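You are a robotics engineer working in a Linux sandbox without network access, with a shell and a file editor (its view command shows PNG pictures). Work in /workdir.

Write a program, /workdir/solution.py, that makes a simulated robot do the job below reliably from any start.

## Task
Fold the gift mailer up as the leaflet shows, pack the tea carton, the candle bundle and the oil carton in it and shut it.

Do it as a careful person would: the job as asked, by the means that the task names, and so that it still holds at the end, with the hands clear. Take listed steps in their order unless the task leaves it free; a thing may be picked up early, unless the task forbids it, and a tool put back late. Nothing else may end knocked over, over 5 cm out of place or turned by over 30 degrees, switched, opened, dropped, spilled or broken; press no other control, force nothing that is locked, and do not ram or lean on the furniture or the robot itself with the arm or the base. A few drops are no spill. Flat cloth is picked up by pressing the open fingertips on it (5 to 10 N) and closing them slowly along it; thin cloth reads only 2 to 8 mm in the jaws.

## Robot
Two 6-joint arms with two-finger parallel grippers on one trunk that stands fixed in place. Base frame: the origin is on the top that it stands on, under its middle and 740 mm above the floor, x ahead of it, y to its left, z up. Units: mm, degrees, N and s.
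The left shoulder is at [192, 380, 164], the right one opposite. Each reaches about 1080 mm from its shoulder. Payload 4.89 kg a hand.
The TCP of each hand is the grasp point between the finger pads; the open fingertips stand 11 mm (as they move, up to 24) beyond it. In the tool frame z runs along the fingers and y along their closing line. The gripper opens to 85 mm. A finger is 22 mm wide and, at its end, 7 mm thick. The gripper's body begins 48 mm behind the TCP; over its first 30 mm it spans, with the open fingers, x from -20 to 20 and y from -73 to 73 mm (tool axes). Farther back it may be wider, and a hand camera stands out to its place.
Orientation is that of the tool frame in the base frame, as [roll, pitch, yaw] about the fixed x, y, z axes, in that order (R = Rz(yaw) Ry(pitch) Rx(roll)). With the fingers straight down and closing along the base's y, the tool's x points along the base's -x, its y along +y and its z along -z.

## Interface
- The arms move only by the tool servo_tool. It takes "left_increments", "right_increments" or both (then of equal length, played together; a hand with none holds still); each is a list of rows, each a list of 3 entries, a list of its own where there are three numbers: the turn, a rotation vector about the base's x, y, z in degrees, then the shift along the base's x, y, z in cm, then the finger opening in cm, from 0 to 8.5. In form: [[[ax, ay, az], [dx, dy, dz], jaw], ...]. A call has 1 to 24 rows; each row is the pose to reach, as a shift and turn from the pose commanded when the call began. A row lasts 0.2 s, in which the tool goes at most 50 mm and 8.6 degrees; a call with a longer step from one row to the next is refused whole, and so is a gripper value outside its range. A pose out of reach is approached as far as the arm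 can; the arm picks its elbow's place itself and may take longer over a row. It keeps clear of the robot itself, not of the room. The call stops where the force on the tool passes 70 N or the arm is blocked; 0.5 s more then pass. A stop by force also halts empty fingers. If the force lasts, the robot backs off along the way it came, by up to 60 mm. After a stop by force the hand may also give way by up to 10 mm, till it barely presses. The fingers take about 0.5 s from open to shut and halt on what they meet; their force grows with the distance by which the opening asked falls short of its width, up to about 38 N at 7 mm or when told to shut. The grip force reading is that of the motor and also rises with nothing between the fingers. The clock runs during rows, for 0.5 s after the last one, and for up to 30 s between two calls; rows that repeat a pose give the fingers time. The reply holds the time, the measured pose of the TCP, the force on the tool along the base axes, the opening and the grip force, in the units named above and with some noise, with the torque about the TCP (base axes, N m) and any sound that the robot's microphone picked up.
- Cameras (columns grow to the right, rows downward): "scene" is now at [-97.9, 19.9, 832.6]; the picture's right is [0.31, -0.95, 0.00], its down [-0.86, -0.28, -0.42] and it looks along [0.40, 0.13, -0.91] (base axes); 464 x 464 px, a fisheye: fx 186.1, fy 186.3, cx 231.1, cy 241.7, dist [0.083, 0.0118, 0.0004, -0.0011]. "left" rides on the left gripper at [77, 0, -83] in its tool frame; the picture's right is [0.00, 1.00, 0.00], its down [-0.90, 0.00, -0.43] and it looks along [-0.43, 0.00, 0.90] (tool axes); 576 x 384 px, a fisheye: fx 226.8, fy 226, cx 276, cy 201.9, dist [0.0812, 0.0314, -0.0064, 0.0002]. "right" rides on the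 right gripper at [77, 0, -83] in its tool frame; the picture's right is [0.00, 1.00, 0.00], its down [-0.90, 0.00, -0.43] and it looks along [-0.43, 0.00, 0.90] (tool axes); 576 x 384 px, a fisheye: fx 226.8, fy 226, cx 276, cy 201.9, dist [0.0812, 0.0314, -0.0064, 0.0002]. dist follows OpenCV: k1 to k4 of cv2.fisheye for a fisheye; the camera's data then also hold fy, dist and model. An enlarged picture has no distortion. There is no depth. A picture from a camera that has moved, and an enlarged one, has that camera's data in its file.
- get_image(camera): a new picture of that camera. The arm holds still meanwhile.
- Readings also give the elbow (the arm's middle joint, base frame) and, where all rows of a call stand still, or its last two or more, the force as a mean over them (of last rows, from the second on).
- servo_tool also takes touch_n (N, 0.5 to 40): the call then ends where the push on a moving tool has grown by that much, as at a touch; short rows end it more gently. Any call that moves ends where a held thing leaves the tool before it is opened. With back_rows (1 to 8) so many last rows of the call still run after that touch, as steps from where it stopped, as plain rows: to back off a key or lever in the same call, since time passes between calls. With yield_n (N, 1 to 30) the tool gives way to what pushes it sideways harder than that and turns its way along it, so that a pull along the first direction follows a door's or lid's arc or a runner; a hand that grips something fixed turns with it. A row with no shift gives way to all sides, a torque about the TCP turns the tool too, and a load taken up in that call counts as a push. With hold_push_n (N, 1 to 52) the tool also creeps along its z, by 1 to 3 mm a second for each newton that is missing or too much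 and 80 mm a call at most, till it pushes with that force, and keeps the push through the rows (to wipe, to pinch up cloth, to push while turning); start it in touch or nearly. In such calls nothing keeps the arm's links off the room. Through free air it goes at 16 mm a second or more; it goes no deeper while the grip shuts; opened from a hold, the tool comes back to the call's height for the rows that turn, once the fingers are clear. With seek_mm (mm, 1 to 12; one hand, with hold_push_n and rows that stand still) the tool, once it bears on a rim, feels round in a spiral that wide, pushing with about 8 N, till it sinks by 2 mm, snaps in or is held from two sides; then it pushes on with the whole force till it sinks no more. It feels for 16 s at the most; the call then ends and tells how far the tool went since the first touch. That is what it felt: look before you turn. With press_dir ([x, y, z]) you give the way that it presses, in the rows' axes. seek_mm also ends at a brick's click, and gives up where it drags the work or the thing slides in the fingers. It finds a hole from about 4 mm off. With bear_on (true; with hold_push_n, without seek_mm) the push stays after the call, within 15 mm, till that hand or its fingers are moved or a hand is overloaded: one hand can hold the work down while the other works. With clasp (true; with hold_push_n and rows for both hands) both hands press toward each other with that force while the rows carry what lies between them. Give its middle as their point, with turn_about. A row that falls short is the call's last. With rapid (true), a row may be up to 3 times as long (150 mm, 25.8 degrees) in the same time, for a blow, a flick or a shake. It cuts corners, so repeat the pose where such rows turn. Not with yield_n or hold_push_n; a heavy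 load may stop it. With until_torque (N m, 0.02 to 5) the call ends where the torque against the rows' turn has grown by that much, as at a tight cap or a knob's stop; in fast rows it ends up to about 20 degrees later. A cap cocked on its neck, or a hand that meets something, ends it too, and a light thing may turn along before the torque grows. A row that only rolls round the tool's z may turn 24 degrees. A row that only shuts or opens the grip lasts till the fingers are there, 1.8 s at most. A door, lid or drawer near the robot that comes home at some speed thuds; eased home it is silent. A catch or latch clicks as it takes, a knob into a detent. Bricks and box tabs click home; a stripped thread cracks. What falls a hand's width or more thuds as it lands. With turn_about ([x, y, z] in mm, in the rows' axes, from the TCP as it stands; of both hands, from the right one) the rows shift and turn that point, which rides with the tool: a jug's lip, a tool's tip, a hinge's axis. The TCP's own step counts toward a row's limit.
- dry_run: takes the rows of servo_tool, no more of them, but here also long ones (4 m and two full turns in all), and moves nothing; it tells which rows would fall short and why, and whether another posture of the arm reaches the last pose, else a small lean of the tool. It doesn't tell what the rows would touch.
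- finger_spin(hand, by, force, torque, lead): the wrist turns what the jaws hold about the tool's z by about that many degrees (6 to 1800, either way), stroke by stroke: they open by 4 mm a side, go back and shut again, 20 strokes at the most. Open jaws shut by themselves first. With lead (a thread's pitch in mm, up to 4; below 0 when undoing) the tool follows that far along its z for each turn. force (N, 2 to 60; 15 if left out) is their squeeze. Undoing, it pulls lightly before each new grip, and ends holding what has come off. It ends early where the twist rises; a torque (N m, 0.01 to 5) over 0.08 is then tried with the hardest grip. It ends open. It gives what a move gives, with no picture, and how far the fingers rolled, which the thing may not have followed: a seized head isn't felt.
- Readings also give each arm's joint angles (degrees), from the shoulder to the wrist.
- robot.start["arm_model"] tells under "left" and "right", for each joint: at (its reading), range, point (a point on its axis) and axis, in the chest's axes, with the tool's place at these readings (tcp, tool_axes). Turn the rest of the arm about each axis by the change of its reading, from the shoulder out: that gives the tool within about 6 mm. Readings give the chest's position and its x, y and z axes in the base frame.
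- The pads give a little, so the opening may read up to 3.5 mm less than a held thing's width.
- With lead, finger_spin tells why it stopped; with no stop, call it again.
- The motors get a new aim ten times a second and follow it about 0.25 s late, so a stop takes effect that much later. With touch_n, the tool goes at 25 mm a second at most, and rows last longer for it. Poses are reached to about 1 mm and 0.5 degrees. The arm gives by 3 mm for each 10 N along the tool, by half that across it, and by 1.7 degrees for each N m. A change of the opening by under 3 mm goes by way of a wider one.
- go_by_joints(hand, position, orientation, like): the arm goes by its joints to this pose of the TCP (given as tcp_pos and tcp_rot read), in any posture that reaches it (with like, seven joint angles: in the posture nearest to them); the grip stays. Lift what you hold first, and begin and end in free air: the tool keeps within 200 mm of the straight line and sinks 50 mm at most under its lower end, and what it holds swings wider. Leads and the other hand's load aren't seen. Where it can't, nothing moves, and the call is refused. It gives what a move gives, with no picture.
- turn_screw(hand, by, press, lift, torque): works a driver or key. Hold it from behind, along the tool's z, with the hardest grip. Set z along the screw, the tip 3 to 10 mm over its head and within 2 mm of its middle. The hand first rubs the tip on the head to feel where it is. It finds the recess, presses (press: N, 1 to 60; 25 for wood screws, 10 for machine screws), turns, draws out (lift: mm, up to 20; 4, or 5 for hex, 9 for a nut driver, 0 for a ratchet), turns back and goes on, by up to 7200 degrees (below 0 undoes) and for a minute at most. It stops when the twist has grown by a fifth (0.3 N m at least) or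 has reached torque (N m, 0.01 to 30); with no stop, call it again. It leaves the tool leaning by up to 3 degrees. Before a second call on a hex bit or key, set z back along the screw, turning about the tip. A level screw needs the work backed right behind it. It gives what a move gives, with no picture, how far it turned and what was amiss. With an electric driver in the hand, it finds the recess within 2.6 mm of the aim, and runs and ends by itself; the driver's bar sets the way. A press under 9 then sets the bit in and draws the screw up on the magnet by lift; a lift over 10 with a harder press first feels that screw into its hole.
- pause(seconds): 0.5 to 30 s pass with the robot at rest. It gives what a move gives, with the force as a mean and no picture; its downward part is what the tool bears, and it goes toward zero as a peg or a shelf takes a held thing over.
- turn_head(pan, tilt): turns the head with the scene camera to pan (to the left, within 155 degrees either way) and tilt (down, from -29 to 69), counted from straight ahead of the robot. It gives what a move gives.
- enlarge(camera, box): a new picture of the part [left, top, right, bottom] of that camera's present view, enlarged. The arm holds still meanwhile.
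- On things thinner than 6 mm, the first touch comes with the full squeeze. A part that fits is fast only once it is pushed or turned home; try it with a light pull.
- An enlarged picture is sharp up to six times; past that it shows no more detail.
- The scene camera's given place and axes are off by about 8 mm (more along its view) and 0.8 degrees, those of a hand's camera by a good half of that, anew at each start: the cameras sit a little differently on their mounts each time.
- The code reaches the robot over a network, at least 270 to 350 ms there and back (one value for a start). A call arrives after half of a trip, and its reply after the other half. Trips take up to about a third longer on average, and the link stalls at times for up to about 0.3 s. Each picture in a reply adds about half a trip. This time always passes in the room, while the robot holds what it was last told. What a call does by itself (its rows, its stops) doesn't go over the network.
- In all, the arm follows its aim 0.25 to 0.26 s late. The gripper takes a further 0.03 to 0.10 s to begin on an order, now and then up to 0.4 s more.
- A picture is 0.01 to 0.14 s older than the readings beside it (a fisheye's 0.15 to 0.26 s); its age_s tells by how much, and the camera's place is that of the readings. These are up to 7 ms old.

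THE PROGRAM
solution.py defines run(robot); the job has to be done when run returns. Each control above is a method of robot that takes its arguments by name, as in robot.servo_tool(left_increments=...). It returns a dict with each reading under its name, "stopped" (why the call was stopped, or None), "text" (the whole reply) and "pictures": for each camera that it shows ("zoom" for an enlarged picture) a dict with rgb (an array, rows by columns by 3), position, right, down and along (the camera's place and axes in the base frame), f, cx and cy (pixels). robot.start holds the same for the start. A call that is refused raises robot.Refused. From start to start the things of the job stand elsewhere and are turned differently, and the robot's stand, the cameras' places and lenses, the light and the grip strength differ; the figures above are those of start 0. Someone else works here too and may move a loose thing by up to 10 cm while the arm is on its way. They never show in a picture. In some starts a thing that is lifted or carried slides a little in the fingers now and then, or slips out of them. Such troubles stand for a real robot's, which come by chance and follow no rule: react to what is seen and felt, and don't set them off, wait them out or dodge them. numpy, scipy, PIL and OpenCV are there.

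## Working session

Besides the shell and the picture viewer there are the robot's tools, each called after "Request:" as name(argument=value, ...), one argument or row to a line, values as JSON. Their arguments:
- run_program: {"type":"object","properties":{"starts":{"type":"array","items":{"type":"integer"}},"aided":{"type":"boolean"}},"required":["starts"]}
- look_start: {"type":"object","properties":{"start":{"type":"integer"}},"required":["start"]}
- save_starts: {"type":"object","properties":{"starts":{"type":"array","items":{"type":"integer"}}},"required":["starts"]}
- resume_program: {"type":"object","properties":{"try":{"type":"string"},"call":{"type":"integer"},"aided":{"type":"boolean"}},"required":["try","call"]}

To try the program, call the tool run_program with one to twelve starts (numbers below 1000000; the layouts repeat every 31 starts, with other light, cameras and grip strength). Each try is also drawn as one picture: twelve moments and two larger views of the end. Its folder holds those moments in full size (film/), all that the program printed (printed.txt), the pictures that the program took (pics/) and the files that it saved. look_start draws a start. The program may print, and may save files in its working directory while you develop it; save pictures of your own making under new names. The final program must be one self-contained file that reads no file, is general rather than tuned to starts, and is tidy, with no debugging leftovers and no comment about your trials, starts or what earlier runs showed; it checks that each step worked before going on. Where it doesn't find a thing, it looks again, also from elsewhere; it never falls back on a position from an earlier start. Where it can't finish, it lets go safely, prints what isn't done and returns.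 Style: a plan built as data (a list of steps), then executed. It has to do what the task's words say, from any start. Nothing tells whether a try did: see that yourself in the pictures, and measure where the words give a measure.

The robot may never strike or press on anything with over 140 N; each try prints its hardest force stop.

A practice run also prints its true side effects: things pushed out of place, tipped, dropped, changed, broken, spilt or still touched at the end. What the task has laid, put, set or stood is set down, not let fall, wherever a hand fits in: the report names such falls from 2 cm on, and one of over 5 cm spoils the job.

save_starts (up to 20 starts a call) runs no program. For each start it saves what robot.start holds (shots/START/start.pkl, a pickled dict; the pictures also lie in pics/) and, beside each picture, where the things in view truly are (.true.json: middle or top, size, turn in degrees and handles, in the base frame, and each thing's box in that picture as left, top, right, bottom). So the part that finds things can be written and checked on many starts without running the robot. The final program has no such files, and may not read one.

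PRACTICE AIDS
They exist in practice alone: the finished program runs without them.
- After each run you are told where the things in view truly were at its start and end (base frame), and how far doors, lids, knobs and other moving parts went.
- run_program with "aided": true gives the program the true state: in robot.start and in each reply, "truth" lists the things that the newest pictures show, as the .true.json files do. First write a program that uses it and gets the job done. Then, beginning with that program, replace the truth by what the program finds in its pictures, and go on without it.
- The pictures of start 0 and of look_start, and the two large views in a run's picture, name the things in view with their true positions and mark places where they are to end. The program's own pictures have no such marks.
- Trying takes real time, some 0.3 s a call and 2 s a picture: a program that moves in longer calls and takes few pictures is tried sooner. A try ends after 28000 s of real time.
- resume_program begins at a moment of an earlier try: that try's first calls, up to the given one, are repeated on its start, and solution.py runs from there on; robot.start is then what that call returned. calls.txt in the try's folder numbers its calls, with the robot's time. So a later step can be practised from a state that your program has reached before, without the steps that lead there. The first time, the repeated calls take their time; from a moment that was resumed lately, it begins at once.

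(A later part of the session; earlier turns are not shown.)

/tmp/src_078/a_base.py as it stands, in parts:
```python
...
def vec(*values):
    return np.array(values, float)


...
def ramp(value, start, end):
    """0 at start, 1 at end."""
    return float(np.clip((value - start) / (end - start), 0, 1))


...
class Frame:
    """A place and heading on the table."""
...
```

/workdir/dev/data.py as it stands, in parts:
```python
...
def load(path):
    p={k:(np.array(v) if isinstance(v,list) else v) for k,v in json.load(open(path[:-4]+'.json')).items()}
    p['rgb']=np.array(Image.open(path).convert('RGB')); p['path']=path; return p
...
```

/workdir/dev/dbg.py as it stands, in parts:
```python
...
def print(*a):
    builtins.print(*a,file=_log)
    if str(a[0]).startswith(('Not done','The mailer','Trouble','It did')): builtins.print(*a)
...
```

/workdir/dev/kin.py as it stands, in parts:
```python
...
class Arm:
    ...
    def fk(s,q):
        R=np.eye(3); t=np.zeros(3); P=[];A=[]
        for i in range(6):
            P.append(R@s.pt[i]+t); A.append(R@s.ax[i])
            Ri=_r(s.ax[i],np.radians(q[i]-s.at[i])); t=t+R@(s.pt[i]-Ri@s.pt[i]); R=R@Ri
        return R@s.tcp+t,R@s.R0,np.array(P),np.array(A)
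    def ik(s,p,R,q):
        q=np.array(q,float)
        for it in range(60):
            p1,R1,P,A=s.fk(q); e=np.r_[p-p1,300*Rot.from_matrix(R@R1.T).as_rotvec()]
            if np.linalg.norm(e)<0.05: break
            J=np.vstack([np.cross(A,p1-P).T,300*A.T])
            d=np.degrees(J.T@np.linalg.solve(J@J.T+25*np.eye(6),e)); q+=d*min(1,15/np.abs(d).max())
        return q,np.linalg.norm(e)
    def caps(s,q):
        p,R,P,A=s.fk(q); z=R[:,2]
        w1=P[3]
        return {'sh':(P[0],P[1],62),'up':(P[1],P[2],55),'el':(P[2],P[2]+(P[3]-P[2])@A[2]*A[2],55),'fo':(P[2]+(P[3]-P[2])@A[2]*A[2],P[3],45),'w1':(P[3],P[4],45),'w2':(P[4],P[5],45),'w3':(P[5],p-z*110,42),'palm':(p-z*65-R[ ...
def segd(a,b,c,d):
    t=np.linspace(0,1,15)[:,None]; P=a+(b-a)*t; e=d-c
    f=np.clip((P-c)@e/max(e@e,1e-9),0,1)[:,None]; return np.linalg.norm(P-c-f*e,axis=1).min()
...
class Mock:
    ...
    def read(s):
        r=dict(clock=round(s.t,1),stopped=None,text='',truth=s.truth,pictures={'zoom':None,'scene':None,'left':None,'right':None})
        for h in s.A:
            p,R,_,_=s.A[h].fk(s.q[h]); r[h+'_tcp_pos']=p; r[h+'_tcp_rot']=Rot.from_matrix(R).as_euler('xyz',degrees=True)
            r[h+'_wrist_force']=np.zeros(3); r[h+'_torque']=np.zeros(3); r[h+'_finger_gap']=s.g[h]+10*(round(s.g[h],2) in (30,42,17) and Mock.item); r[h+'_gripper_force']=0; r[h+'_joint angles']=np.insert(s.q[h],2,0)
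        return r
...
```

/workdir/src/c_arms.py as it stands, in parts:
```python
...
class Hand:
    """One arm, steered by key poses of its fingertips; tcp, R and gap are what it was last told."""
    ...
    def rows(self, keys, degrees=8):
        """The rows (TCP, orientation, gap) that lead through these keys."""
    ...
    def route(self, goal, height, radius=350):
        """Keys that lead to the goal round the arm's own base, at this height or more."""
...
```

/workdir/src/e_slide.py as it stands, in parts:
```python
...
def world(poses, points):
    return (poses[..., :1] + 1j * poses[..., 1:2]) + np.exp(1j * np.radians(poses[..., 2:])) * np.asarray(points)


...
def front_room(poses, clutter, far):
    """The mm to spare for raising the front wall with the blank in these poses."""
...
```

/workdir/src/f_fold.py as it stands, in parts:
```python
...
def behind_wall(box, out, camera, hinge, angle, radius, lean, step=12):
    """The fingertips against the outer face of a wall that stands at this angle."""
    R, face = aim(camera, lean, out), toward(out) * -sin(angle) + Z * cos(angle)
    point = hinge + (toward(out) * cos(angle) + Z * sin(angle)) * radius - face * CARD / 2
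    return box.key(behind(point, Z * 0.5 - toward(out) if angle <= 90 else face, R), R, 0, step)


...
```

```bash
cd /workdir; cat dev/kin.py; cat mock.py; cat dev/vt.py; cat dev/rs.py; cat lg.sh mk.sh
```

```text
import numpy as np, pickle
from scipy.spatial.transform import Rotation as Rot
_st=pickle.load(open('/workdir/shots/0/start.pkl','rb'))
def _r(a,t):
    K=np.array([[0,-a[2],a[1]],[a[2],0,-a[0]],[-a[1],a[0],0]]); return np.eye(3)+np.sin(t)*K+(1-np.cos(t))*K@K
class Arm:
    def __init__(s,h):
        m=_st['arm_model'][h]; I=[0,1,3,4,5,6]
        s.at=np.array(m['at'])[I]; s.rng=np.array(m['range'])[I]; s.pt=np.array(m['point'])[I]+[0,0,164]
        s.ax=np.array(m['axis'])[I]; s.ax/=np.linalg.norm(s.ax,axis=1)[:,None]
        s.tcp=np.array(m['tcp'])+[0,0,164]; s.R0=np.array(m['tool_axes']).T
    def fk(s,q):
        R=np.eye(3); t=np.zeros(3); P=[];A=[]
        for i in range(6):
            P.append(R@s.pt[i]+t); A.append(R@s.ax[i])
            Ri=_r(s.ax[i],np.radians(q[i]-s.at[i])); t=t+R@(s.pt[i]-Ri@s.pt[i]); R=R@Ri
        return R@s.tcp+t,R@s.R0,np.array(P),np.array(A)
    def ik(s,p,R,q):
        q=np.array(q,float)
        for it in range(60):
            p1,R1,P,A=s.fk(q); e=np.r_[p-p1,300*Rot.from_matrix(R@R1.T).as_rotvec()]
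            if np.linalg.norm(e)<0.05: break
            J=np.vstack([np.cross(A,p1-P).T,300*A.T])
            d=np.degrees(J.T@np.linalg.solve(J@J.T+25*np.eye(6),e)); q+=d*min(1,15/np.abs(d).max())
        return q,np.linalg.norm(e)
    def caps(s,q):
        p,R,P,A=s.fk(q); z=R[:,2]
        w1=P[3]
        return {'sh':(P[0],P[1],62),'up':(P[1],P[2],55),'el':(P[2],P[2]+(P[3]-P[2])@A[2]*A[2],55),'fo':(P[2]+(P[3]-P[2])@A[2]*A[2],P[3],45),'w1':(P[3],P[4],45),'w2':(P[4],P[5],45),'w3':(P[5],p-z*110,42),'palm':(p-z*65-R[:,1]*50,p-z*65+R[:,1]*50,22),'cam':(p-z*83+R[:,0]*77,p-z*100+R[:,0]*40,22),'fin':(p-z*50,p+z*12,12)}
def segd(a,b,c,d):
    t=np.linspace(0,1,15)[:,None]; P=a+(b-a)*t; e=d-c
    f=np.clip((P-c)@e/max(e@e,1e-9),0,1)[:,None]; return np.linalg.norm(P-c-f*e,axis=1).min()
MAST=[(np.array([0,0,0.]),np.array([0,0,120.]),48),(np.array([0,0,120.]),np.array([-110,0,830.]),25)]
class Mock:
    """kinematics only"""
    class Refused(Exception): pass
    flip=False; quiet=float(__import__('os').environ.get('Q',0))
    def __init__(s,q,truth,gap=(85,0),verbose=True):
        s.A={h:Arm(h) for h in('left','right')}; s.q={h:np.array(v,float) for h,v in q.items()}; s.g=dict(zip(('left','right'),gap)); s.t=0; s.truth=truth; s.n=0
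        s.start=s.read()
    def read(s):
        r=dict(clock=round(s.t,1),stopped=None,text='',truth=s.truth,pictures={'zoom':None,'scene':None,'left':None,'right':None})
        for h in s.A:
            p,R,_,_=s.A[h].fk(s.q[h]); r[h+'_tcp_pos']=p; r[h+'_tcp_rot']=Rot.from_matrix(R).as_euler('xyz',degrees=True)
            r[h+'_wrist_force']=np.zeros(3); r[h+'_torque']=np.zeros(3); r[h+'_finger_gap']=s.g[h]+10*(round(s.g[h],2) in (30,42,17) and Mock.item); r[h+'_gripper_force']=0; r[h+'_joint angles']=np.insert(s.q[h],2,0)
        return r
    def servo_tool(s,**k):
        rows={h:k[h+'_increments'] for h in s.A if h+'_increments' in k}; s.n+=1
        base={h:s.A[h].fk(s.q[h])[:2] for h in rows}; bad={}
        def note(k,v):
            if k not in bad or v<bad[k]: bad[k]=v
        for i in range(len(next(iter(rows.values())))):
            for h,rw in rows.items():
                a,d,g=rw[i]; q,e=s.A[h].ik(base[h][0]+10*np.array(d),Rot.from_rotvec(a,degrees=True).as_matrix()@base[h][1],s.q[h])
                if e>1: note(h+' unreachable',-e)
                if np.abs(q-s.q[h]).max()>25: note(h+' fast joint',-np.abs(q-s.q[h]).max())
                m=np.minimum(q-s.A[h].rng[:,0],s.A[h].rng[:,1]-q)
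                if q[2]>154: note(h+' elbow',159-q[2])
                if m.min()<4: note(f'{h} joint{m.argmin()}',m.min())
                if min(abs(q[4]),180-abs(q[4]))<12: note(h+' wrist singular',abs(q[4]))
                s.q[h]=q; s.g[h]=g*10
            C={h:s.A[h].caps(s.q[h]) for h in s.A}
            for a,ca in C['left'].items():
                for b,cb in C['right'].items():
                    d=segd(ca[0],ca[1],cb[0],cb[1])-ca[2]-cb[2]
                    if d<(15 if a in('palm','cam','fin','w3') and b in('palm','cam','fin','w3') else 40): note(f'L.{a}-R.{b}',d)
            for h in rows:
                for a,ca in C[h].items():
                    for mm in MAST:
                        d=segd(ca[0],ca[1],mm[0],mm[1])-ca[2]-mm[2]
                        if d<25: note(f'{h}.{a}-mast',d)
                    d=min(ca[0][2],ca[1][2])-ca[2]
                    if d<5 and a!='fin': note(f'{h}.{a}-table',d)
                    if s.flip:
                        P=ca[0]+(ca[1]-ca[0])*np.linspace(0,1,6)[:,None]
                        for y0,y1,x0 in (Mock.leaf,):
                            t=np.clip(((P[:,0]-x0)*0.58+P[:,2]*0.81),0,326); Q=np.c_[x0+t*0.58,np.clip(P[:,1],y0,y1),t*0.81]
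                            d=np.linalg.norm(P-Q,axis=1).min()-ca[2]
                            if d<20: note(f'{h}.{a}-leaflet',d)
                        if P[:,0].max()+ca[2]>700: note(f'{h}.{a}-frontwall',720-P[:,0].max()-ca[2])
                    elif min(ca[0][0],ca[1][0])-ca[2]<-280: note(f'{h}.{a}-wall',min(ca[0][0],ca[1][0])-ca[2])
                    if a in('w2','w3','palm','cam','fin'):
                        for b in('sh','up'):
                            cb=C[h][b]; d=segd(ca[0],ca[1],cb[0],cb[1])-ca[2]-cb[2]
                            if d<70: note(f"{h}.{a}-own {b}",d)
            s.t+=0.2
        s.t+=0.9
        if Mock.quiet: bad={k:v for k,v in bad.items() if v<(2 if 'elbow' in k or 'joint' in k else Mock.quiet)}
        if bad and Mock.quiet: print(f'   !! {s.n} {Mock.where()}:',', '.join(f'{k} {v:.0f}' for k,v in sorted(bad.items(),key=lambda x:x[1])[:3]))
        elif bad: print(f'   !! call {s.n}:',', '.join(f'{k} {v:.0f}' for k,v in bad.items()),{h:np.round(s.q[h]).tolist() for h in rows})
        return dict(s.read(),stopped=None,heard='click, click' if 'hold_push_n' in k and 'roll_side' in Mock.where() else None)
    def get_image(s,**k): return s.read()
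    def enlarge(s,**k): return s.read()
    def turn_head(s,**k): return s.read()
    def pause(s,**k): s.t+=k['seconds']; return s.read()
import sys,os,json,glob,inspect,types; sys.path.insert(0,'/workdir/dev')
from kin import *
S=types.ModuleType('S'); exec(''.join(open(f).read() for f in sorted(glob.glob('/workdir/src/*.py'))),S.__dict__)
n=int(sys.argv[1]); st=pickle.load(open(f'/workdir/shots/{n}/start.pkl','rb'))
q={h:np.array(st[h+'_joint angles'])[[0,1,3,4,5,6]] for h in ('left','right')}
T={t['name']:t for c in ('scene','left','right') for t in json.load(open(f'/workdir/shots/{n}/pics/000_{c}.true.json'))['things']}
fr=lambda t:S.Frame(*t['centre'][:2],t['yaw']); B=fr(T['gift mailer']); Mock.flip=B.c[1]<0; Mock.item=False; Mock.Refused=KeyError
Mock.leaf={22:(-295,125,400),6:(-413,7,458),24:(-415,5,435)}.get(n)
Mock.where=staticmethod(lambda:'/'.join([f.function for f in inspect.stack() if f.filename=='<string>' and f.function not in('call','play','go','<lambda>','run','carry_out')][::-1]))
m=Mock(q,[])
def look(self,states=({},)):
    if self.box is None: self.box=B
    self.angles.update(states[-1]); return states[-1]
S.Job.look=look; S.Job.look_round=lambda s,pan=0:setattr(s,'wide',S.View(st['pictures']['scene'])); S.Job.view=S.Job.close_view=lambda *a:None
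S.fingertips_seen=lambda *a:None; S.camera_fix=lambda s:(np.zeros(6),np.zeros(8))
S.find_item=lambda v,it,c,*a:(fr(T[it.name]),1.) if abs(fr(T[it.name]).c[1]-c[1])<400 else (S.Frame(*(S.Job.me.box(it.place.c))[:2],it.place.yaw-90),1.)
init=S.Job.__init__
def i2(s,r): init(s,r); S.Job.me=s
S.Job.__init__=i2
class C(S.Clutter):
    def __init__(s,v,goods):
        x,y=np.meshgrid(s.CELLS,s.CELLS,indexing='ij'); import cv2
        b=((x>Mock.leaf[2])&(y>Mock.leaf[0])&(y<Mock.leaf[1]) if Mock.flip else (x<min(-85,S.world(B.row,S.CORNERS).real.min()-20))&(y>150)).astype(np.uint8)
        h=cv2.convexHull(np.rint(goods[:,1::-1]/5+180).astype(np.int32)); cv2.polylines(cv2.fillConvexPoly(b,h,1),[h],True,1,10)
        s.room=5*(cv2.distanceTransform(1-b,2,5)-cv2.distanceTransform(b,2,5))
S.Clutter=C
inc=S.Hand.increment
def inc2(s,tcp,R,gap):
    d=(tcp-s.tcp)*(1,1,0); s.f=40*S.Z-(0 if "push" in Mock.where().split("/") else 10)*d/(np.linalg.norm(d)+1e-9); return inc(s,tcp,R,gap)
S.Hand.increment=inc2; S.Hand.force=property(lambda s:s.f)
pp=S.plan_push
def p2(*a):
    r=pp(*a); print('push',*r); return r
S.plan_push=p2
S.off_centre=lambda *a:0
pk=S.pick
def pk2(*a): Mock.item=True; return pk(*a)
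S.pick=pk2
if len(sys.argv)>2: exec(sys.argv[2])
S.run(m); print('t',round(m.t))
import sys; sys.path.insert(0,'/workdir/dev')
from data import *
exec(''.join(open(f).read() for f in sorted(glob.glob('/workdir/src/*.py'))))
TN={'front wall':'front','back wall':'back','tuck flap':'tuck','lid':'lid'}
for s in SIDES:
    for a,b in (('front ear',)*2,('back ear',)*2,('lid wing','wing'),('outer wall','outer'),('wall top','top'),('inner wall','inner')): TN[f'{s} {a}']=f'{s} {b}'
def truth(s,prev=None):
    A=dict(prev or {n:0. for n in NAMES[1:]}); F=None; cs=[]
    for t in s['truth']:
        n=t['name'].replace('gift mailer ','')
        if n=='gift mailer': F=Frame(*t['centre'][:2],t['yaw'])
        if n in TN: A[TN[n]]=t['now']; cs.append((TN[n],t))
    if F is not None and cs:
        ys=[]
        for n,t in cs:
            if PANELS[n].parent=='floor' or n in('lid','tuck') or 'top' in n or 'inner' in n: ys.append(wrap(heading(t['axis'])-(PANELS[n].heading-90)-F.yaw))
        def res(x):
            pl=panel_places(Frame(*x),A); r=[x[:2]-F.c[:2],[(x[2]-F.yaw)]]
            for n,t in cs:
                R_,tt=pl[n]; P=PANELS[n]; d=R_.T@(np.array(t['pivot'])-tt); r.append([d@toward(P.heading)-P.hinge])
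                if n in('front','back','lid','tuck'): r.append([d[0]])
                elif 'ear' not in n and 'wing' not in n: r.append([d[1]])
            return np.concatenate(r)
        F=Frame(*least_squares(res,F.row,loss='soft_l1').x)
    return F,A
def draw(view,shape,k=2):
    a=cv2.resize(view.picture['rgb'],None,fx=k,fy=k,interpolation=cv2.INTER_CUBIC); m=shape.merit(view)
    a[cv2.resize(view.open,None,fx=k,fy=k)<0.5]//=2
    for p,al,sh,rim,mm,sc in zip(shape.pixels,shape.along,shape.shown,shape.rim,m,shape.scale):
        if sh:
            q=[tuple(np.round((((p+al*s*sc*3)+0.5)*k-0.5)*16).astype(int)) for s in(-1,1)]
            cv2.line(a,*q,(255,0,0) if mm<0 else (0,255,0) if rim else (0,200,255),1,cv2.LINE_AA,4)
    return a
def tippose(s,h):
    T=np.array(s['read'][h+'_tcp_pos']); Rr=Rotation.from_euler('xyz',s['read'][h+'_tcp_rot'],degrees=True).as_matrix(); return T+Rr[:,2]*23.9,Rr
def calib(D,verbose=True):
    S=[]
    for p,s in D:
        if s['tag'].startswith('finger'):
            v=View(p); tip,Rr=tippose(s,s['tag'].split()[1]); q=fingertips_seen(v,tip,Rr)
            if q is None: print('miss'); continue
            S.append((v,tip,v.pixels(q)))
    fix,res=camera_fix(S)
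    if verbose: print('fix',fix.round(2),'res',res.round(1))
    return fix
PLAY={n:6. for n in NAMES[1:]}
# rs.py 'settings' RUN:CALL:first[:last[:holder]] ...   builds a solution.py that can resume at these
import sys,json,glob,re,subprocess
res=[]
for a in sys.argv[2:]:
    run,call,first,last,holder=(a.split(':')+['',''])[:5]; d='/workdir/runs/'+run; call=int(call)
    t=[float(l.split()[1]) for l in open(d+'/calls.txt') if l.split()[0]==str(call)][0]
    S=[json.load(open(f)) for f in sorted(glob.glob(d+'/snap_*.json')) if int(f[-8:-5])<=call] or [json.load(open(sorted(glob.glob(d+'/snap_*.json'))[0]))]
    goods={x['name']:[*x['centre'][:2],x['yaw']] for s in S for x in s['truth'] if x['name'] in('tea carton','candle bundle','oil carton')}
    m=re.search(r'goods \[ *([\d.]+)',open(d+'/log.txt').read()); x=float(m.group(1)) if m else float(open('/tmp/sitex').read())
    site='Site(Frame(290,-15,0),[],Frame(315,0,-90),365)' if x==315 else 'Site(Frame(280,-15,0),[],Frame(272,0,-90),315)' if x==272 else f'Site(Frame(388,318,-20),[Frame(420,375,-28),Frame(385,402,-88),Frame(328,392,-92),Frame(272,260,-90)],Frame({x},0,-90),400)'
    res.append(dict(t=t,first=first,last=last,holder=holder,fix=S[-1]['fix'],goods=goods,site=site))
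subprocess.run(['/workdir/mk.sh',f'D.res={res!r}\n'+sys.argv[1]],check=True)
#!/bin/bash
# lg.sh NNN [all]: what went off the usual way
for d in runs/$1_*; do echo "== $d"; grep -v "heard click, click$" $d/log.txt | awk -v all=$2 'all{print;next} / ok /&&!/oil|shut|goods/{next} /STOP row . \(.*held thing left/{next} /push (left|right)/{p++;next} /look[0-9]* err/{split($0,a,/[][]/); n=split(a[4],e,","); if(e[1]^2<6&&e[2]^2<6&&e[3]^2<4)next} /find .* [0-4]\.[0-9]$/{next} {print} END{print p" pushes"}' | cut -c1-150 | sed 's/  */ /g; s/, /,/g'; done
#!/bin/bash
# mk.sh            -> final program; mk.sh 'python' -> with development add-on and these settings
cd /workdir; cat src/*.py | python3 -c "
import sys,re; print(re.sub(r'\n+# -------','\n\n\n# -------',sys.stdin.read()),end='')" > solution.py
if [ $# -gt 0 ]; then cat dev/dbg.py >> solution.py; echo "$1" >> solution.py; fi
python3 -m py_compile solution.py
```

```bash
cd /workdir; cat runs/088_start86/log.txt | cut -c1-220 | head -60; sed -n 100,125p runs/088_start86/calls.txt | cut -c1-260; cat dev/dbg.py
```

```text
[28] t=48 ok set the camera right [[-6.24, 2.41, -7.2, 0.36, 0.14, -0.36], [-4.3, -6.3, 3.4, 0.1, -0.1, 0.0], [0.1, 0.0, 5.9, 0.0, 0.0, 0.0]]
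  [32] look4 err [-0.5, 1.6, -0.2] [] | 54,-183,y-101 
  [34] find tea [1.0, -7.0, -0.0] 1.1
  [34] find can [-7.0, -6.0, 1.0] 1.3
  [34] find oil [-4.0, -5.0, -0.0] 1.5
[37] t=67 ok find the mailer and the goods [280.   0. -90.]
  [37] push right (146+200j) 180 320.0 from [53.0, -181.0, -101.0]
  [57] look3 err [-0.5, 0.6, -0.4] [] | 15,-88,y-49 
  [57] push right (70-128j) 90 288.0 from [14.0, -87.0, -49.0]
  [77] look3 err [-1.3, -0.2, -0.2] [] | 146,81,y-13 
  [77] push left (70-128j) 90 192.0 from [145.0, 81.0, -13.0]
  [111] SHORT right row 8 (row 8: the arm would meet the other arm; short by 5.0 mm and 1.0 degrees)
  [112] SHORT right row 3 (row 3: the arm would meet the other arm; short by 4.0 mm and 0.0 degrees)
  [113] SHORT right row 3 (row 3: the arm would meet the other arm; short by 4.0 mm and 0.0 degrees)
  [114] SHORT right row 3 (row 3: the arm would meet the other arm; short by 3.0 mm and 0.0 degrees)
  [115] SHORT right row 3 (row 3: the arm would meet the other arm; short by 4.0 mm and 0.0 degrees)
  [117] SHORT right row 1 (row 1: the arm would meet the other arm; short by 5.0 mm and 1.0 degrees)
  [118] SHORT right row 1 (row 1: the arm would meet the other arm; short by 38.0 mm and 0.0 degrees)
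  [119] SHORT right row 1 (row 1: the arm would meet the other arm; short by 37.0 mm and 0.0 degrees)
Trouble while trying to raise the front wall: servo_tool was refused: row 1 steps farther than a row can; nothing moved.
  [120] SHORT right row 1 (row 1: the arm would meet the other arm; short by 4.0 mm and 0.0 degrees)
  [121] SHORT right row 1 (row 1: the arm would meet the other arm; short by 37.0 mm and 0.0 degrees)
While withdrawing: servo_tool was refused: row 1 steps farther than a row can; nothing moved
  [122] SHORT left  row 2 (row 2: the arm would meet the other arm; short by 10.0 mm and 0.0 degrees)
  [123] SHORT left  row 1 (row 1: the arm would meet the other arm; short by 33.0 mm and 0.0 degrees)
While withdrawing: servo_tool was refused: row 1 steps farther than a row can; nothing moved
  [126] look3 err [0.0, 0.8, 0.1] [60, 0, 0] | 166,230,y8 F126
  [127] SHORT left  row 1 (row 1: the arm would meet the other arm; short by 35.0 mm and 0.0 degrees)
  [128] SHORT left  row 1 (row 1: the arm would meet the other arm; short by 35.0 mm and 1.0 degrees)
Trouble while trying to raise the front wall: the left hand does not get there.
  [129] SHORT left  row 1 (row 1: the arm would meet the other arm; short by 4.0 mm and 0.0 degrees)
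  [130] SHORT left  row 1 (row 1: the arm would meet the other arm; short by 35.0 mm and 0.0 degrees)
While withdrawing: servo_tool was refused: row 1 steps farther than a row can; nothing moved
  [131] SHORT right row 1 (row 1: the arm would meet the other arm; short by 4.0 mm and 0.0 degrees)
  [132] SHORT right row 1 (row 1: the arm would meet the other arm; short by 38.0 mm and 0.0 degrees)
While withdrawing: servo_tool was refused: row 1 steps farther than a row can; nothing moved
  [135] look3 err [0.0, 0.4, -0.0] [60, 0, 0] | 166,230,y8 
  [136] SHORT left  row 1 (row 1: the arm would meet the other arm; short by 34.0 mm and 0.0 degrees)
  [137] SHORT left  row 1 (row 1: the arm would meet the other arm; short by 36.0 mm and 1.0 degrees)
Trouble while trying to raise the front wall: the left hand does not get there.
  [138] SHORT left  row 1 (row 1: the arm would meet the other arm; short by 4.0 mm and 0.0 degrees)
  [139] SHORT left  row 1 (row 1: the arm would meet the other arm; short by 34.0 mm and 0.0 degrees)
While withdrawing: servo_tool was refused: row 1 steps farther than a row can; nothing moved
  [140] SHORT right row 1 (row 1: the arm would meet the other arm; short by 4.0 mm and 0.0 degrees)
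  [141] SHORT right row 1 (row 1: the arm would meet the other arm; short by 37.0 mm and 0.0 degrees)
While withdrawing: servo_tool was refused: row 1 steps farther than a row can; nothing moved
  [144] look3 err [0.0, 0.4, -0.1] [60, 0, 0] | 166,230,y8 
  [145] SHORT left  row 1 (row 1: the arm would meet the other arm; short by 34.0 mm and 0.0 degrees)
  [146] SHORT left  row 1 (row 1: the arm would meet the other arm; short by 33.0 mm and 1.0 degrees)
Trouble while trying to raise the front wall: the left hand does not get there.
  [147] SHORT left  row 1 (row 1: the arm would meet the other arm; short by 4.0 mm and 0.0 degrees)
  [148] SHORT left  row 10 (row 10: the arm would meet the other arm; short by 12.0 mm and 3.0 degrees)
While withdrawing: servo_tool was refused: row 1 steps farther than a row can; nothing moved
  [149] SHORT right row 2 (row 2: the arm would meet the other arm; short by 12.0 mm and 0.0 degrees)
  [150] SHORT right row 1 (row 1: the arm would meet the other arm; short by 37.0 mm and 0.0 degrees)
While withdrawing: servo_tool was refused: row 1 steps farther than a row can; nothing moved
  [153] look3 err [-0.6, 0.6, -0.1] [83, -10, -10] | 162,270,y6 F78
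[153] t=296 ok raise the front wall 
  [154] SHORT right row 1 (row 1: the arm would meet the other arm; short by 37.0 mm and 0.0 degrees)
Trouble while trying to swing the lid up: servo_tool was refused: row 1 steps farther than a row can; nothing moved.
100 206.4 s enlarge
101 212.6 s servo_tool
102 214.1 s servo_tool
103 215.6 s servo_tool
104 217.1 s servo_tool
105 218.4 s servo_tool
106 220.5 s servo_tool
107 222.3 s servo_tool
108 227.2 s servo_tool
109 228.9 s servo_tool
110 233.8 s servo_tool
111 236.2 s servo_tool
112 237.7 s servo_tool
113 239.2 s servo_tool
114 240.7 s servo_tool
115 242.2 s servo_tool
116 248.1 s pause
117 249.2 s servo_tool
118 250.3 s servo_tool
119 251.4 s servo_tool
120 252.8 s servo_tool
121 253.9 s servo_tool
122 255.5 s servo_tool
123 256.6 s servo_tool
124 257.4 s enlarge
125 258.6 s enlarge


# ================= development add-on
import json,builtins
_log=open('log.txt','w',buffering=1)
def print(*a):
    builtins.print(*a,file=_log)
    if str(a[0]).startswith(('Not done','The mailer','Trouble','It did')): builtins.print(*a)
TN={'front wall':'front','back wall':'back','tuck flap':'tuck','lid':'lid'}
for _s in SIDES:
    for _a,_b in (('front ear',)*2,('back ear',)*2,('lid wing','wing'),('outer wall','outer'),('wall top','top'),('inner wall','inner')): TN[f'{_s} {_a}']=f'{_s} {_b}'
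class D: res=None; T={}; n=-1; job=None; verbose=0; film=0; first=None; last=None; fix=None; setup=None; tag=''
def _note(r):
    D.n+=1
    for t in r.get('truth') or []: D.T[t['name'].replace('gift mailer ','')]=dict(t,n=D.n)
def tbox():
    t=D.T['gift mailer']; return Frame(*t['centre'][:2],t['yaw'])
def hinges(all=True):
    ab=lambda n:''.join(w[0] for w in TN[n].replace('wing','G').split()).upper()
    return ' '.join(f"{ab(n)}{t['now']:.0f}" for n,t in sorted(D.T.items()) if n in TN and (all or t['n']==D.n) and abs(t['now'])>0.5 and abs(t['now']-D.shown.get(n,0))>2.5 and not D.shown.update({n:t['now']}))
D.shown={}
def state():
    if 'gift mailer' not in D.T: return ''
    m=D.T['gift mailer']; return f"{m['centre'][0]:.0f},{m['centre'][1]:.0f},y{m['yaw']:.0f}"+(f" t{m['tilt']}" if m['tilt'] else '')+' '+hinges()
def goods():
    if 'gift mailer' not in D.T: return ''
    B=tbox(); return ' | '.join(f"{n[:3]} {np.round(B.local(vec(*t['centre']))).astype(int).tolist()} y{wrap(t['yaw']-B.yaw):.0f} t{t['tilt']}" for n,t in D.T.items() if n in [i.name for i in GOODS] and norm(B.local(vec(*t['centre'])))<200)
_call=Rig.call
def call(self,control,**k):
    r=_call(self,control,**k); _note(r)
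    for a,b in r.items():
        if 'out of reach' in a: print(f'  [{D.n}] SHORT',a[:5],str(b)[:110])
    if r.get('stopped') and 'as much as was asked' not in r['stopped']: print(f'  [{D.n}] STOP',r['stopped'][:60].replace('stopped in ',''),*([f"{h.name[0]}{D.job.box.local(h.tip).round().astype(int).tolist()}F{(h.force@D.job.box.R).round().astype(int).tolist()}" for h in self.hands.values()] if D.job.box and 'limit' in r['stopped'] else []))
    if r.get('heard'): print(f'  [{D.n}] heard',r['heard'])
    if r.get('pictures') and control in('enlarge','get_image') and r.get('truth'):
        j=D.job; json.dump(dict(tag=D.tag,cam='zoom' if control=='enlarge' else k['camera'],truth=r['truth'],fix=j.fixes,angles=j.angles,box=None if j.box is None else j.box.row,read={a:b for a,b in self.reading.items() if 'tcp' in a or 'gap' in a or 'elbow' in a}),open(f'snap_{D.n:03d}.json','w'),default=lambda a:np.asarray(a).tolist())
    if D.film and control=='servo_tool' and D.job.box is not None:
        D.job.close_view([D.job.box(u,v,z) for u in(-D.film,D.film) for v in(-100,180) for z in(0,150)],5)
    if D.verbose and control=='servo_tool' and D.job.box is not None:
        B=D.job.box; o=f"  [{D.n}]"
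        for h in self.hands.values():
            if h.name+'_increments' in k or D.verbose>1: o+=f" {h.name[0].upper()}:{','.join('%.0f'%x for x in B.local(h.tip))} F({','.join('%.0f'%x for x in h.force@B.R)}) g{h.opening:.0f}"
        print(o,'touch'*bool(r['stopped']),'|',state())
    return r
Rig.call=call
_look=Job.look
def look(self,states=({},)):
    n=D.n; s=_look(self,states); e=(self.box.row-tbox().row) if 'gift mailer' in D.T else 0*Z; e[2]=wrap(e[2])
    if len(states)>1 or abs(e).max()>2.5 or D.n>n+1 or not D.T: print(f"  [{D.n}] look{D.n-n} err {e.round(1).tolist() if D.T else self.box.row.round().tolist()} {[int(a) for a in s.values()]} | {state()}")
    return s
Job.look=look
_plan=plan_push
def plan_push(*a):
    r=_plan(*a); print(f'  [{D.n}] push',*r,'from',a[0].row.round().tolist()); return r
_find=find_item
def find_item(view,item,*a):
    r=_find(view,item,*a); t=D.T.get(item.name)
    if r is None: print(f'  [{D.n}] no',item.name[:3])
    elif t and a[-1]<0: D.verbose and print('   in hand',r[0].row.round(1),round(r[1],1))
    elif t:
        e=r[0].row-(*t['centre'][:2],t['yaw']); e[2]=(e[2]+90)%180-90
        if D.verbose or abs(e).max()>5 or r[1]>2.5: print(f'  [{D.n}] find',item.name[:3],e.round(0).tolist(),round(r[1],1))
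    return r
_out=carry_out
def carry_out(job,step):
    D.tag=step.name; ok=_out(job,step); print(f"[{D.n}] t={job.rig.reading['clock']:.0f} {'ok' if ok else 'FAILED'} {step.name}",goods() if 'pack' in step.name or 'shut' in step.name else [f.round(1 if c!=SCENE else 2).tolist() for c,f in job.fixes.items()] if 'camera' in step.name else job.site.main.row if 'goods' in step.name and ok else '')
    return ok
_init=Job.__init__
def init(self,robot):
    _init(self,robot); D.job=self; _note(robot.start)
Job.__init__=init
_run=run
def run(robot):
    names=[s.name for s in PLAN]; idx=lambda w:[i for i,n in enumerate(names) if w in n][0]
    Q=min(D.res,key=lambda q:abs(q['t']-robot.start['clock'])) if D.res and robot.start['clock']>0 else None
    if Q and Q['last'] or D.last: del PLAN[idx(Q and Q['last'] or D.last)+1:]
    if Q:
        done=PLAN[:idx(Q['first'])]
        def resume(job):
            job.fixes={c:np.array(f) for c,f in Q['fix'].items()}; job.wide=job.view(SCENE).sort_colours(job.arms()); job.box=tbox()
            for s in done:
                c=s.check
                while c and c.__closure__:
                    c=[x.cell_contents for x in c.__closure__ if isinstance(x.cell_contents,list) or callable(x.cell_contents) and 'shows' in x.cell_contents.__qualname__]; c=c and c[0]
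                    if isinstance(c,list): job.angles.update(c[-1] if c else {}); break
                if 'roll' in s.name: job.locked.add(s.name.split()[2])
            job.last_seen={n:Frame(*r) for n,r in Q['goods'].items()}
            for h in job.hands.values():
                if h.gap<1.5: h.gap=0
            job.clutter=Clutter(job.wide,[]); job.site=eval(Q['site'])
            if Q['holder']: hold=eval(Q['holder']); job.holder=job.hands[hold.hand],hold; job.holder[0].load=40
        PLAN[:len(done)]=[Step('resume',[resume])]
    _run(robot)
_oc=off_centre
def off_centre(job,hand,item):
    r=_oc(job,hand,item); t=D.T.get(item.name); e=hand.measured()[1].T@(vec(*t['centre'])-hand.tip) if t else 0*Z
    if D.verbose or abs(r-e[0])>5 or abs(r)>4: print(f'  [{D.n}] off',item.name[:3],round(r,1),e.round(1).tolist())
    return r
_sight=sight
def sight(job,hand,item):
    r=_sight(job,hand,item)
    if D.verbose or r[2].min()<32: print(f'  [{D.n}] room',r[2].round().tolist())
    return r
```

```bash
cd /workdir; cat runs/088_start91/log.txt | cut -c1-200 | head -40; sed -n '/^class Clutter/,/^def /p' src/b_see.py; ls dev
```

```text
[27] t=48 ok set the camera right [[-6.27, 0.49, -8.87, 0.01, 0.11, -0.28], [-2.3, 2.3, -0.7, -0.1, -0.1, 0.0], [-3.2, -3.8, 2.1, 0.1, -0.1, 0.0]]
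  [31] look4 err [-0.2, 0.3, 0.2] [] | 198,299,y-175 
  [33] find tea [-1.0, -5.0, -1.0] 0.6
  [33] find can [2.0, -8.0, -0.0] 1.4
  [33] find oil [2.0, -6.0, -1.0] 0.7
[41] t=84 ok find the mailer and the goods [315.   0. -90.]
  [41] push left (-137+171j) 33 224.0 from [198.0, 299.0, -175.0]
  [56] push left (-205+56j) -90 32.0 from [140.0, 261.0, -215.0]
  [67] push left (-205+56j) -90 32.0 from [140.0, 275.0, -209.0]
  [78] push left (-205-56j) 90 64.0 from [138.0, 290.0, -203.0]
  [89] push left (-205+56j) -90 32.0 from [135.0, 264.0, -213.0]
  [100] push left (-205+56j) -90 32.0 from [134.0, 278.0, -207.0]
  [110] push left (-205-56j) 90 32.0 from [132.0, 292.0, -201.0]
Trouble while trying to raise the front wall: no hand can push the blank.
  [121] look1 err [-0.1, 0.7, 0.3] [0, 0, 0] | 131,278,y153 
Trouble while trying to raise the front wall: no hand can push the blank.
  [122] look1 err [-0.1, 0.7, 0.3] [0, 0, 0] | 131,278,y153 
Trouble while trying to raise the front wall: no hand can push the blank.
  [123] look1 err [-0.1, 0.7, 0.3] [0, 0, 0] | 131,278,y153 
Trouble while trying to raise the front wall: no hand can push the blank.
  [124] look1 err [-0.1, 0.7, 0.3] [0, 0, 0] | 131,278,y153 
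Trouble while trying to raise the front wall: no hand can push the blank.
[124] t=262 FAILED raise the front wall 
Not done: raise the front wall; swing the lid up; raise the back wall; fold the right back ear in; fold the right front ear in; fold the left back ear in; fold the left front ear in; swing the left wa
class Clutter:
    """Where the blank may not go: the leaflet, the walls, and round the given points of the goods."""
    CELLS = np.arange(-900, 901, 5.)

    def __init__(self, view, goods):
        grid, logs = view.from_above(self.CELLS, self.CELLS, 0)
        x, y = grid[..., 0], grid[..., 1]
        tones = logs - logs[..., :1] * (0, 1, 1)
        light, greener, bluer = np.moveaxis(tones - np.percentile(tones[(abs(x - 220) < 100) & (abs(y) < 350)], 20, 0), -1, 0)
        pale = np.maximum(0, greener).astype(np.float32) * (light > -0.7)
        paper = (cv2.morphologyEx(pale, cv2.MORPH_TOPHAT, np.ones((25, 25))) > 0.078) & (bluer > 0.24)
        off_robot = ((x > 370) | (x < -60) & (abs(y) > 60)) & (abs(y) < 440)
        blocked = (paper & off_robot).astype(np.uint8)
        for operation, size in ((cv2.MORPH_OPEN, 2), (cv2.MORPH_CLOSE, 25), (cv2.MORPH_OPEN, 9)):
            blocked = cv2.morphologyEx(blocked, operation, np.ones((size, size)))
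        for outline in cv2.findContours(blocked, cv2.RETR_EXTERNAL, cv2.CHAIN_APPROX_SIMPLE)[0]:
            cv2.fillConvexPoly(blocked, cv2.convexHull(outline), 1)
        if len(goods):
            board = cv2.convexHull(np.rint(goods[:, 1::-1] / 5 + 180).astype(np.int32))
            cv2.polylines(cv2.fillConvexPoly(blocked, board, 1), [board], True, 1, 10)
        self.room = 5 * (cv2.distanceTransform(1 - blocked, cv2.DIST_L2, 5)
                         - cv2.distanceTransform(blocked, cv2.DIST_L2, 5))

    def clearance(self, points):
        """The least distance to it of each row of points x + iy."""
        i, j = (np.clip(np.rint(part / 5).astype(int) + 180, 0, 360) for part in (points.real, points.imag))
        return self.room[i, j].min(-1)


def green(red, green, blue):
cam.py
chk.py
col.py
data.py
dbg.py
e1.py
e2.py
e3.py
e4.py
e5.py
e6.py
e7.py
e8.py
ed.py
fi.py
geo.py
it.py
kin.py
lib0.py
lib1.py
lidops.py
moves.py
ops.py
ops0.py
pack.py
rs.py
s27.py
scan1.py
scan2.py
sn.py
startops.py
tops.py
tops2.py
vt.py
```

```bash
cd /workdir; cat > dev/fr.py <<'E'
import sys,os,json,glob,types; sys.path.insert(0,'/workdir/dev')
from kin import *
S=types.ModuleType('S'); exec(''.join(open(f).read() for f in sorted(glob.glob('/workdir/src/*.py'))),S.__dict__)
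A={h:Arm(h) for h in('left','right')}
def solve(h,key,q=None):
    sgn=1 if h=='left' else -1
    tcp=key.tip-key.R[:,2]*23.9
    if q is None:
        # walk in from an upright pose
        st=pickle.load(open('/workdir/shots/0/start.pkl','rb')); q=np.array(st[h+'_joint angles'])[[0,1,3,4,5,6]]
        p,R,_,_=A[h].fk(q)
        class Rg: reading={h+'_tcp_pos':p,h+'_tcp_rot':Rot.from_matrix(R).as_euler('xyz',degrees=True),h+'_finger_gap':0}
        H=S.Hand(Rg,h,sgn)
        for t,R,g in H.rows(H.route(key,200),20)[::2]: q,e=A[h].ik(t,R,q)
    return A[h].ik(tcp,key.R,q)
def front(box,hold=None,u=-30):
    hold=hold or S.FRONT_HOLD
    ql,el=solve('left',box.key((*hold.spot,5),hold.R)); CL=A['left'].caps(ql); q=None; best=(999,'')
    def key(angle):
        lean=np.interp(angle,[70,90,110,130,150],[40,35,25,15,10])
        return S.behind_wall(box,-90,180,S.vec(u,-61.5,1.5),angle,54-6*S.ramp(angle,35,110),lean)
    for a in (35,90,130,153):
        q,e=solve('right',key(a),q); CR=A['right'].caps(q)
        for n,ca in CL.items():
            for m,cb in CR.items():
                if n in('palm','cam','fin') and m in('palm','cam','fin'): continue
                d=segd(ca[0],ca[1],cb[0],cb[1])-ca[2]-cb[2]
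                if d<best[0]: best=(round(d),n,m,a)
    return best,round(el),round(e),ql.round().tolist()
if __name__=='__main__':
    for p in [(166,230,8),(167,227,9),(193,229,5),(141,0,38),(150,23,46),(230,170,-8),(300,320,45),(250,250,10),(200,250,10),(200,300,10),(200,200,10),(170,150,10),(170,100,10),(170,200,30),(170,200,-10),(200,230,-20),(200,230,40)]:
        print(p,*front(S.Frame(*p)))
E
python3 dev/fr.py; grep -h "ok raise the front" -B1 runs/0[678]*_*/log.txt | grep -o "| [-0-9]*,[-0-9]*,y[-0-9]*" | sort -t, -k1.3n | uniq | tr '\n' ' '
```

```text
(166, 230, 8) (8, 'sh', 'palm', 153) 0 0 [-5.0, -15.0, 152.0, 112.0, 82.0, -134.0]
(167, 227, 9) (10, 'sh', 'palm', 153) 0 0 [-5.0, -15.0, 152.0, 112.0, 81.0, -133.0]
(193, 229, 5) (31, 'sh', 'cam', 153) 0 0 [-3.0, -8.0, 148.0, 114.0, 82.0, -134.0]
(141, 0, 38) (74, 'w3', 'palm', 153) 0 0 [34.0, 1.0, 150.0, 150.0, 63.0, -64.0]
(150, 23, 46) (74, 'w3', 'palm', 153) 0 0 [29.0, -4.0, 155.0, 152.0, 63.0, -60.0]
(230, 170, -8) (74, 'w3', 'palm', 153) 0 0 [13.0, 5.0, 135.0, 115.0, 81.0, -132.0]
(300, 320, 45) (58, 'sh', 'palm', 153) 0 0 [-35.0, -7.0, 147.0, 116.0, 79.0, -127.0]
(250, 250, 10) (42, 'sh', 'cam', 153) 0 0 [-8.0, -2.0, 143.0, 115.0, 82.0, -135.0]
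(200, 250, 10) (18, 'sh', 'palm', 153) 0 0 [-10.0, -10.0, 149.0, 113.0, 83.0, -136.0]
(200, 300, 10) (-25, 'sh', 'cam', 153) 0 0 [-20.0, -12.0, 151.0, 111.0, 88.0, -146.0]
(200, 200, 10) (59, 'sh', 'palm', 153) 0 0 [1.0, -7.0, 147.0, 116.0, 79.0, -127.0]
(170, 150, 10) (74, 'w3', 'palm', 153) 0 0 [11.0, -6.0, 148.0, 119.0, 75.0, -117.0]
(170, 100, 10) (74, 'w3', 'palm', 153) 0 0 [20.0, -1.0, 144.0, 123.0, 71.0, -108.0]
(170, 200, 30) (32, 'sh', 'palm', 153) 0 0 [-12.0, -25.0, 158.0, 110.0, 76.0, -120.0]
(170, 200, -10) (34, 'sh', 'cam', 153) 0 0 [11.0, -4.0, 144.0, 114.0, 83.0, -135.0]
(200, 230, -20) (1, 'sh', 'cam', 153) 0 0 [10.0, 0.0, 140.0, 113.0, 88.0, -145.0]
(200, 230, 40) (21, 'sh', 'palm', 153) 0 0 [-25.0, -28.0, 159.0, 107.0, 77.0, -122.0]
| 141,1,y39 | 142,0,y38 | 149,9,y40 | 150,23,y46 | 162,270,y6 | 167,227,y9 | 193,227,y13 | 193,71,y48 | 194,-6,y47 | 198,-11,y30 | 198,-16,y41 | 199,228,y8 | 211,33,y46 | 214,41,y51 | 218,212,y-2 | 220,20,y41 | 230,191,y-8 | 231,190,y-8 | 232,190,y-8 | 237,189,y-8 | 246,49,y46 | 248,228,y31 | 256,251,y33 | 260,217,y39 | 262,170,y53 | 263,184,y38 | 263,203,y34 | 264,138,y45 | 267,148,y43 | 267,52,y45 | 269,245,y41 | 271,159,y45 | 271,236,y40 | 272,229,y36 | 272,248,y41 | 272,250,y35 | 275,170,y44 | 275,240,y44 | 275,374,y82 | 276,247,y39 | 277,239,y44 | 277,246,y40 | 278,249,y43 | 278,313,y41 | 279,289,y44 | 280,315,y38 | 283,-13,y45 | 283,268,y46 | 295,275,y43 | 295,317,y33 | 296,276,y44 | 308,304,y28 
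```

```bash
cd /workdir; cat > /tmp/fr2.py <<'E'
import sys; sys.path.insert(0,'/workdir/dev')
from fr import *
class C:
    def clearance(s,p): return np.full(p.shape[:-1],500.)
rng=np.random.default_rng(0); out=[]
while len(out)<260:
    p=np.array([rng.uniform(130,330),rng.uniform(150,380),rng.uniform(-35,55)])
    r=S.front_room(p,C(),365)
    if r>0:
        b,el,e,_=front(S.Frame(*p)); out.append((*p,r,b[0],el,e))
np.save('/tmp/fr.npy',out)
E
time python3 /tmp/fr2.py; cat > /tmp/fr3.py <<'E'
import sys; sys.path.insert(0,'/workdir/dev')
from fr import *
o=np.load('/tmp/fr.npy'); print((o[:,4]<25).sum(),len(o),o[:,5:].max(0))
best=[]
for sx in range(40,140,10):
  for sy in range(270,340,10):
    for pts in ([-107-25j,-30+30j],[-107-25j,-30+50j],[-107-25j],[-70],[-80+10j],[-90],[-60+10j]):
        d=abs(S.world(o[:,:3],pts)-sx-1j*sy).min(-1)
        th=d[o[:,4]<24].max(); best.append((((d<=th)&(o[:,4]>=24)).sum(),sx,sy,pts,round(th)))
best.sort(key=lambda b:b[0]); print(*best[:12],sep='\n')
E
python3 /tmp/fr3.py
```

```text
18 260 [0. 0.]
(np.int64(16), 130, 300, [(-107-25j), (-30+30j)], 68)
(np.int64(17), 110, 320, [(-107-25j), (-30+30j)], 96)
(np.int64(17), 110, 330, [(-107-25j), (-30+30j)], 103)
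(np.int64(17), 120, 310, [(-107-25j), (-30+30j)], 82)
(np.int64(17), 120, 320, [(-107-25j), (-30+30j)], 89)
(np.int64(17), 130, 310, [(-107-25j), (-30+30j)], 75)
(np.int64(18), 100, 320, [(-107-25j), (-30+30j)], 103)
(np.int64(18), 110, 310, [(-107-25j), (-30+30j)], 89)
(np.int64(18), 120, 330, [(-107-25j), (-30+30j)], 97)
(np.int64(19), 80, 330, [-70], 138)
(np.int64(19), 80, 330, [(-80+10j)], 124)
(np.int64(19), 90, 320, [(-107-25j), (-30+30j)], 111)
real	0m9.607s
user	0m9.380s
sys	0m0.400s
```

```bash
cd /workdir; grep -c SHORT runs/08[048]_*/log.txt runs/07[48]_*/log.txt | grep -v ":0"; grep -h SHORT runs/08[048]_*/log.txt | grep -v "meet the other" | cut -c1-150 | head; cat runs/088_start63/log.txt | sed -n '/ok pack the tea/,/ok pack the oil/p' | cut -c1-170; cat dev/data.py | head -30
```

```text
runs/088_start86/log.txt:53
runs/074_start55/log.txt:5
[282] t=728 ok pack the tea carton tea [-18, 34, 13] y-180 t0
Trouble while trying to pack the candle bundle: a finger came down on something at the candle bundle.
  [293] no can
  [299] room [79.0, 16.0]
Trouble while trying to pack the candle bundle: a finger came down on something at the candle bundle.
  [306] no can
  [309] room [79.0, 21.0]
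Trouble while trying to pack the candle bundle: a finger came down on something at the candle bundle.
  [316] no can
  [319] room [79.0, 23.0]
  [331] no oil
[347] t=864 ok pack the candle bundle tea [-18, 35, 13] y-180 t0 | can [-17, -21, 13] y-179 t0
[377] t=927 ok pack the oil carton tea [-18, 35, 13] y-180 t0 | can [-20, -22, 13] y-180 t0 | oil [60, 4, 15] y-89 t0
import glob,json,numpy as np,os
from PIL import Image
def load(path):
    p={k:(np.array(v) if isinstance(v,list) else v) for k,v in json.load(open(path[:-4]+'.json')).items()}
    p['rgb']=np.array(Image.open(path).convert('RGB')); p['path']=path; return p
def shots(run):
    """(picture, snap) pairs, matched from the end"""
    d=f'/workdir/runs/{run}'; S=[json.load(open(f)) for f in sorted(glob.glob(d+'/snap_*.json'))]
    P=[f for f in sorted(glob.glob(d+'/pics/*.png')) if not os.path.basename(f).startswith('000')]
    kind=lambda s:'scene' if s['tag']=='wide' else ('left','right') if s['tag'] in('calib','hand') else 'zoom'
    out=[]
    for s in S[::-1]:
        while P and os.path.basename(P[-1])[4:-4] not in kind(s): P.pop()
        if P: out.append((load(P.pop()),s))
    return out[::-1]
```

```bash
cd /workdir; grep -B2 -A3 SHORT runs/074_start55/log.txt | cut -c1-170; grep -h SHORT runs/0[5-8]*_*/log.txt | grep -v 088 | sed 's/.*(row [0-9]*: //; s/;.*//' | sort | uniq -c; grep -l SHORT runs/0[5-8]*_*/log.txt
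```

```text
  [98] look3 err [-0.3, 0.0, 0.4] [] | 167,224,y10 
  [105] look3 err [-0.0, -0.0, 0.4] [] | 167,224,y10 
  [116] SHORT right row 9 (row 9: the arm would meet the other arm; short by 4.0 mm and 1.0 degrees)
  [117] SHORT right row 3 (row 3: the arm would meet the other arm; short by 3.0 mm and 0.0 degrees)
  [118] SHORT right row 3 (row 3: the arm would meet the other arm; short by 3.0 mm and 0.0 degrees)
  [119] SHORT right row 3 (row 3: the arm would meet the other arm; short by 4.0 mm and 0.0 degrees)
  [120] SHORT right row 3 (row 3: the arm would meet the other arm; short by 4.0 mm and 0.0 degrees)
  [128] look1 err [-0.6, -0.4, -0.4] [83, -10, -10] | 167,227,y9 F78
[128] t=260 ok raise the front wall 
  [140] look3 err [-1.0, 2.1, 0.3] [] | 387,322,y0 
     58 the arm would meet the other arm
     10 the arm would meet the robot's body
runs/073_start17/log.txt
runs/074_start55/log.txt
runs/088_start86/log.txt
```

```bash
cd /workdir; grep -h "push" runs/0[78]*_*/log.txt | wc -l; for d in runs/07[48]_* runs/08[048]_*; do n=$(grep -c " push " $d/log.txt); s=${d##*start}; echo -n "$((s%31)):$n "; done; echo; ls runs/088_start91/ runs/088_start91/pics | head -60; python3 - <<'E'
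import json
for n in range(31):
    T={t['name']:t for c in ('scene','left','right') for t in json.load(open(f'/workdir/shots/{n}/pics/000_{c}.true.json'))['things']}
    m=T['gift mailer']; print(n,[round(x) for x in (*m['centre'][:2],m['yaw'])],end='; ')
E
```

```text
163
1:3 3:2 6:2 15:2 16:10 17:2 22:6 24:3 29:7 30:1 2:7 4:2 5:2 6:2 7:2 8:1 10:1 11:1 12:3 13:2 22:6 24:6 2:0 6:2 14:2 18:2 19:6 20:2 21:2 22:6 23:2 24:3 25:2 26:1 28:2 14:3 18:1 22:6 0:2 1:2 2:7 3:2 4:2 6:3 8:1 24:3 29:12 
runs/088_start91/:
calls.txt
film
film.png
log.txt
pics
printed.txt
snap_004.json
snap_007.json
snap_008.json
snap_009.json
snap_010.json
snap_013.json
snap_014.json
snap_015.json
snap_016.json
snap_019.json
snap_020.json
snap_023.json
snap_024.json
snap_027.json
snap_029.json
snap_030.json
snap_031.json
snap_033.json
snap_036.json
snap_056.json
snap_067.json
snap_078.json
snap_089.json
snap_100.json
snap_110.json
snap_120.json
snap_121.json
snap_122.json
snap_123.json
snap_124.json
solution.py

runs/088_start91/pics:
000_left.json
000_left.png
000_right.json
000_right.png
000_scene.json
000_scene.png
005_scene.json
005_scene.png
009_zoom.json
009_zoom.png
010_left.json
010_left.png
011_zoom.json
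011_zoom.png
012_right.json
012_right.png
016_zoom.json
016_zoom.png
017_left.json
017_left.png
0 [206, 221, 106]; 1 [315, 292, 89]; 2 [248, 364, 109]; 3 [272, 383, 94]; 4 [305, 256, 99]; 5 [247, 394, 96]; 6 [107, -189, -85]; 7 [329, 342, 80]; 8 [266, 335, 73]; 9 [332, 233, 114]; 10 [245, 303, 57]; 11 [256, 377, 68]; 12 [326, 399, 77]; 13 [272, 354, 108]; 14 [270, 313, 80]; 15 [310, 286, 100]; 16 [251, 420, 160]; 17 [300, 289, 76]; 18 [258, 344, 67]; 19 [234, 363, 120]; 20 [348, 237, 106]; 21 [288, 266, 63]; 22 [36, -175, -80]; 23 [294, 341, 76]; 24 [54, -183, -101]; 25 [260, 238, 118]; 26 [266, 351, 59]; 27 [200, 227, 113]; 28 [290, 260, 70]; 29 [198, 299, -175]; 30 [339, 263, 37]; 
```

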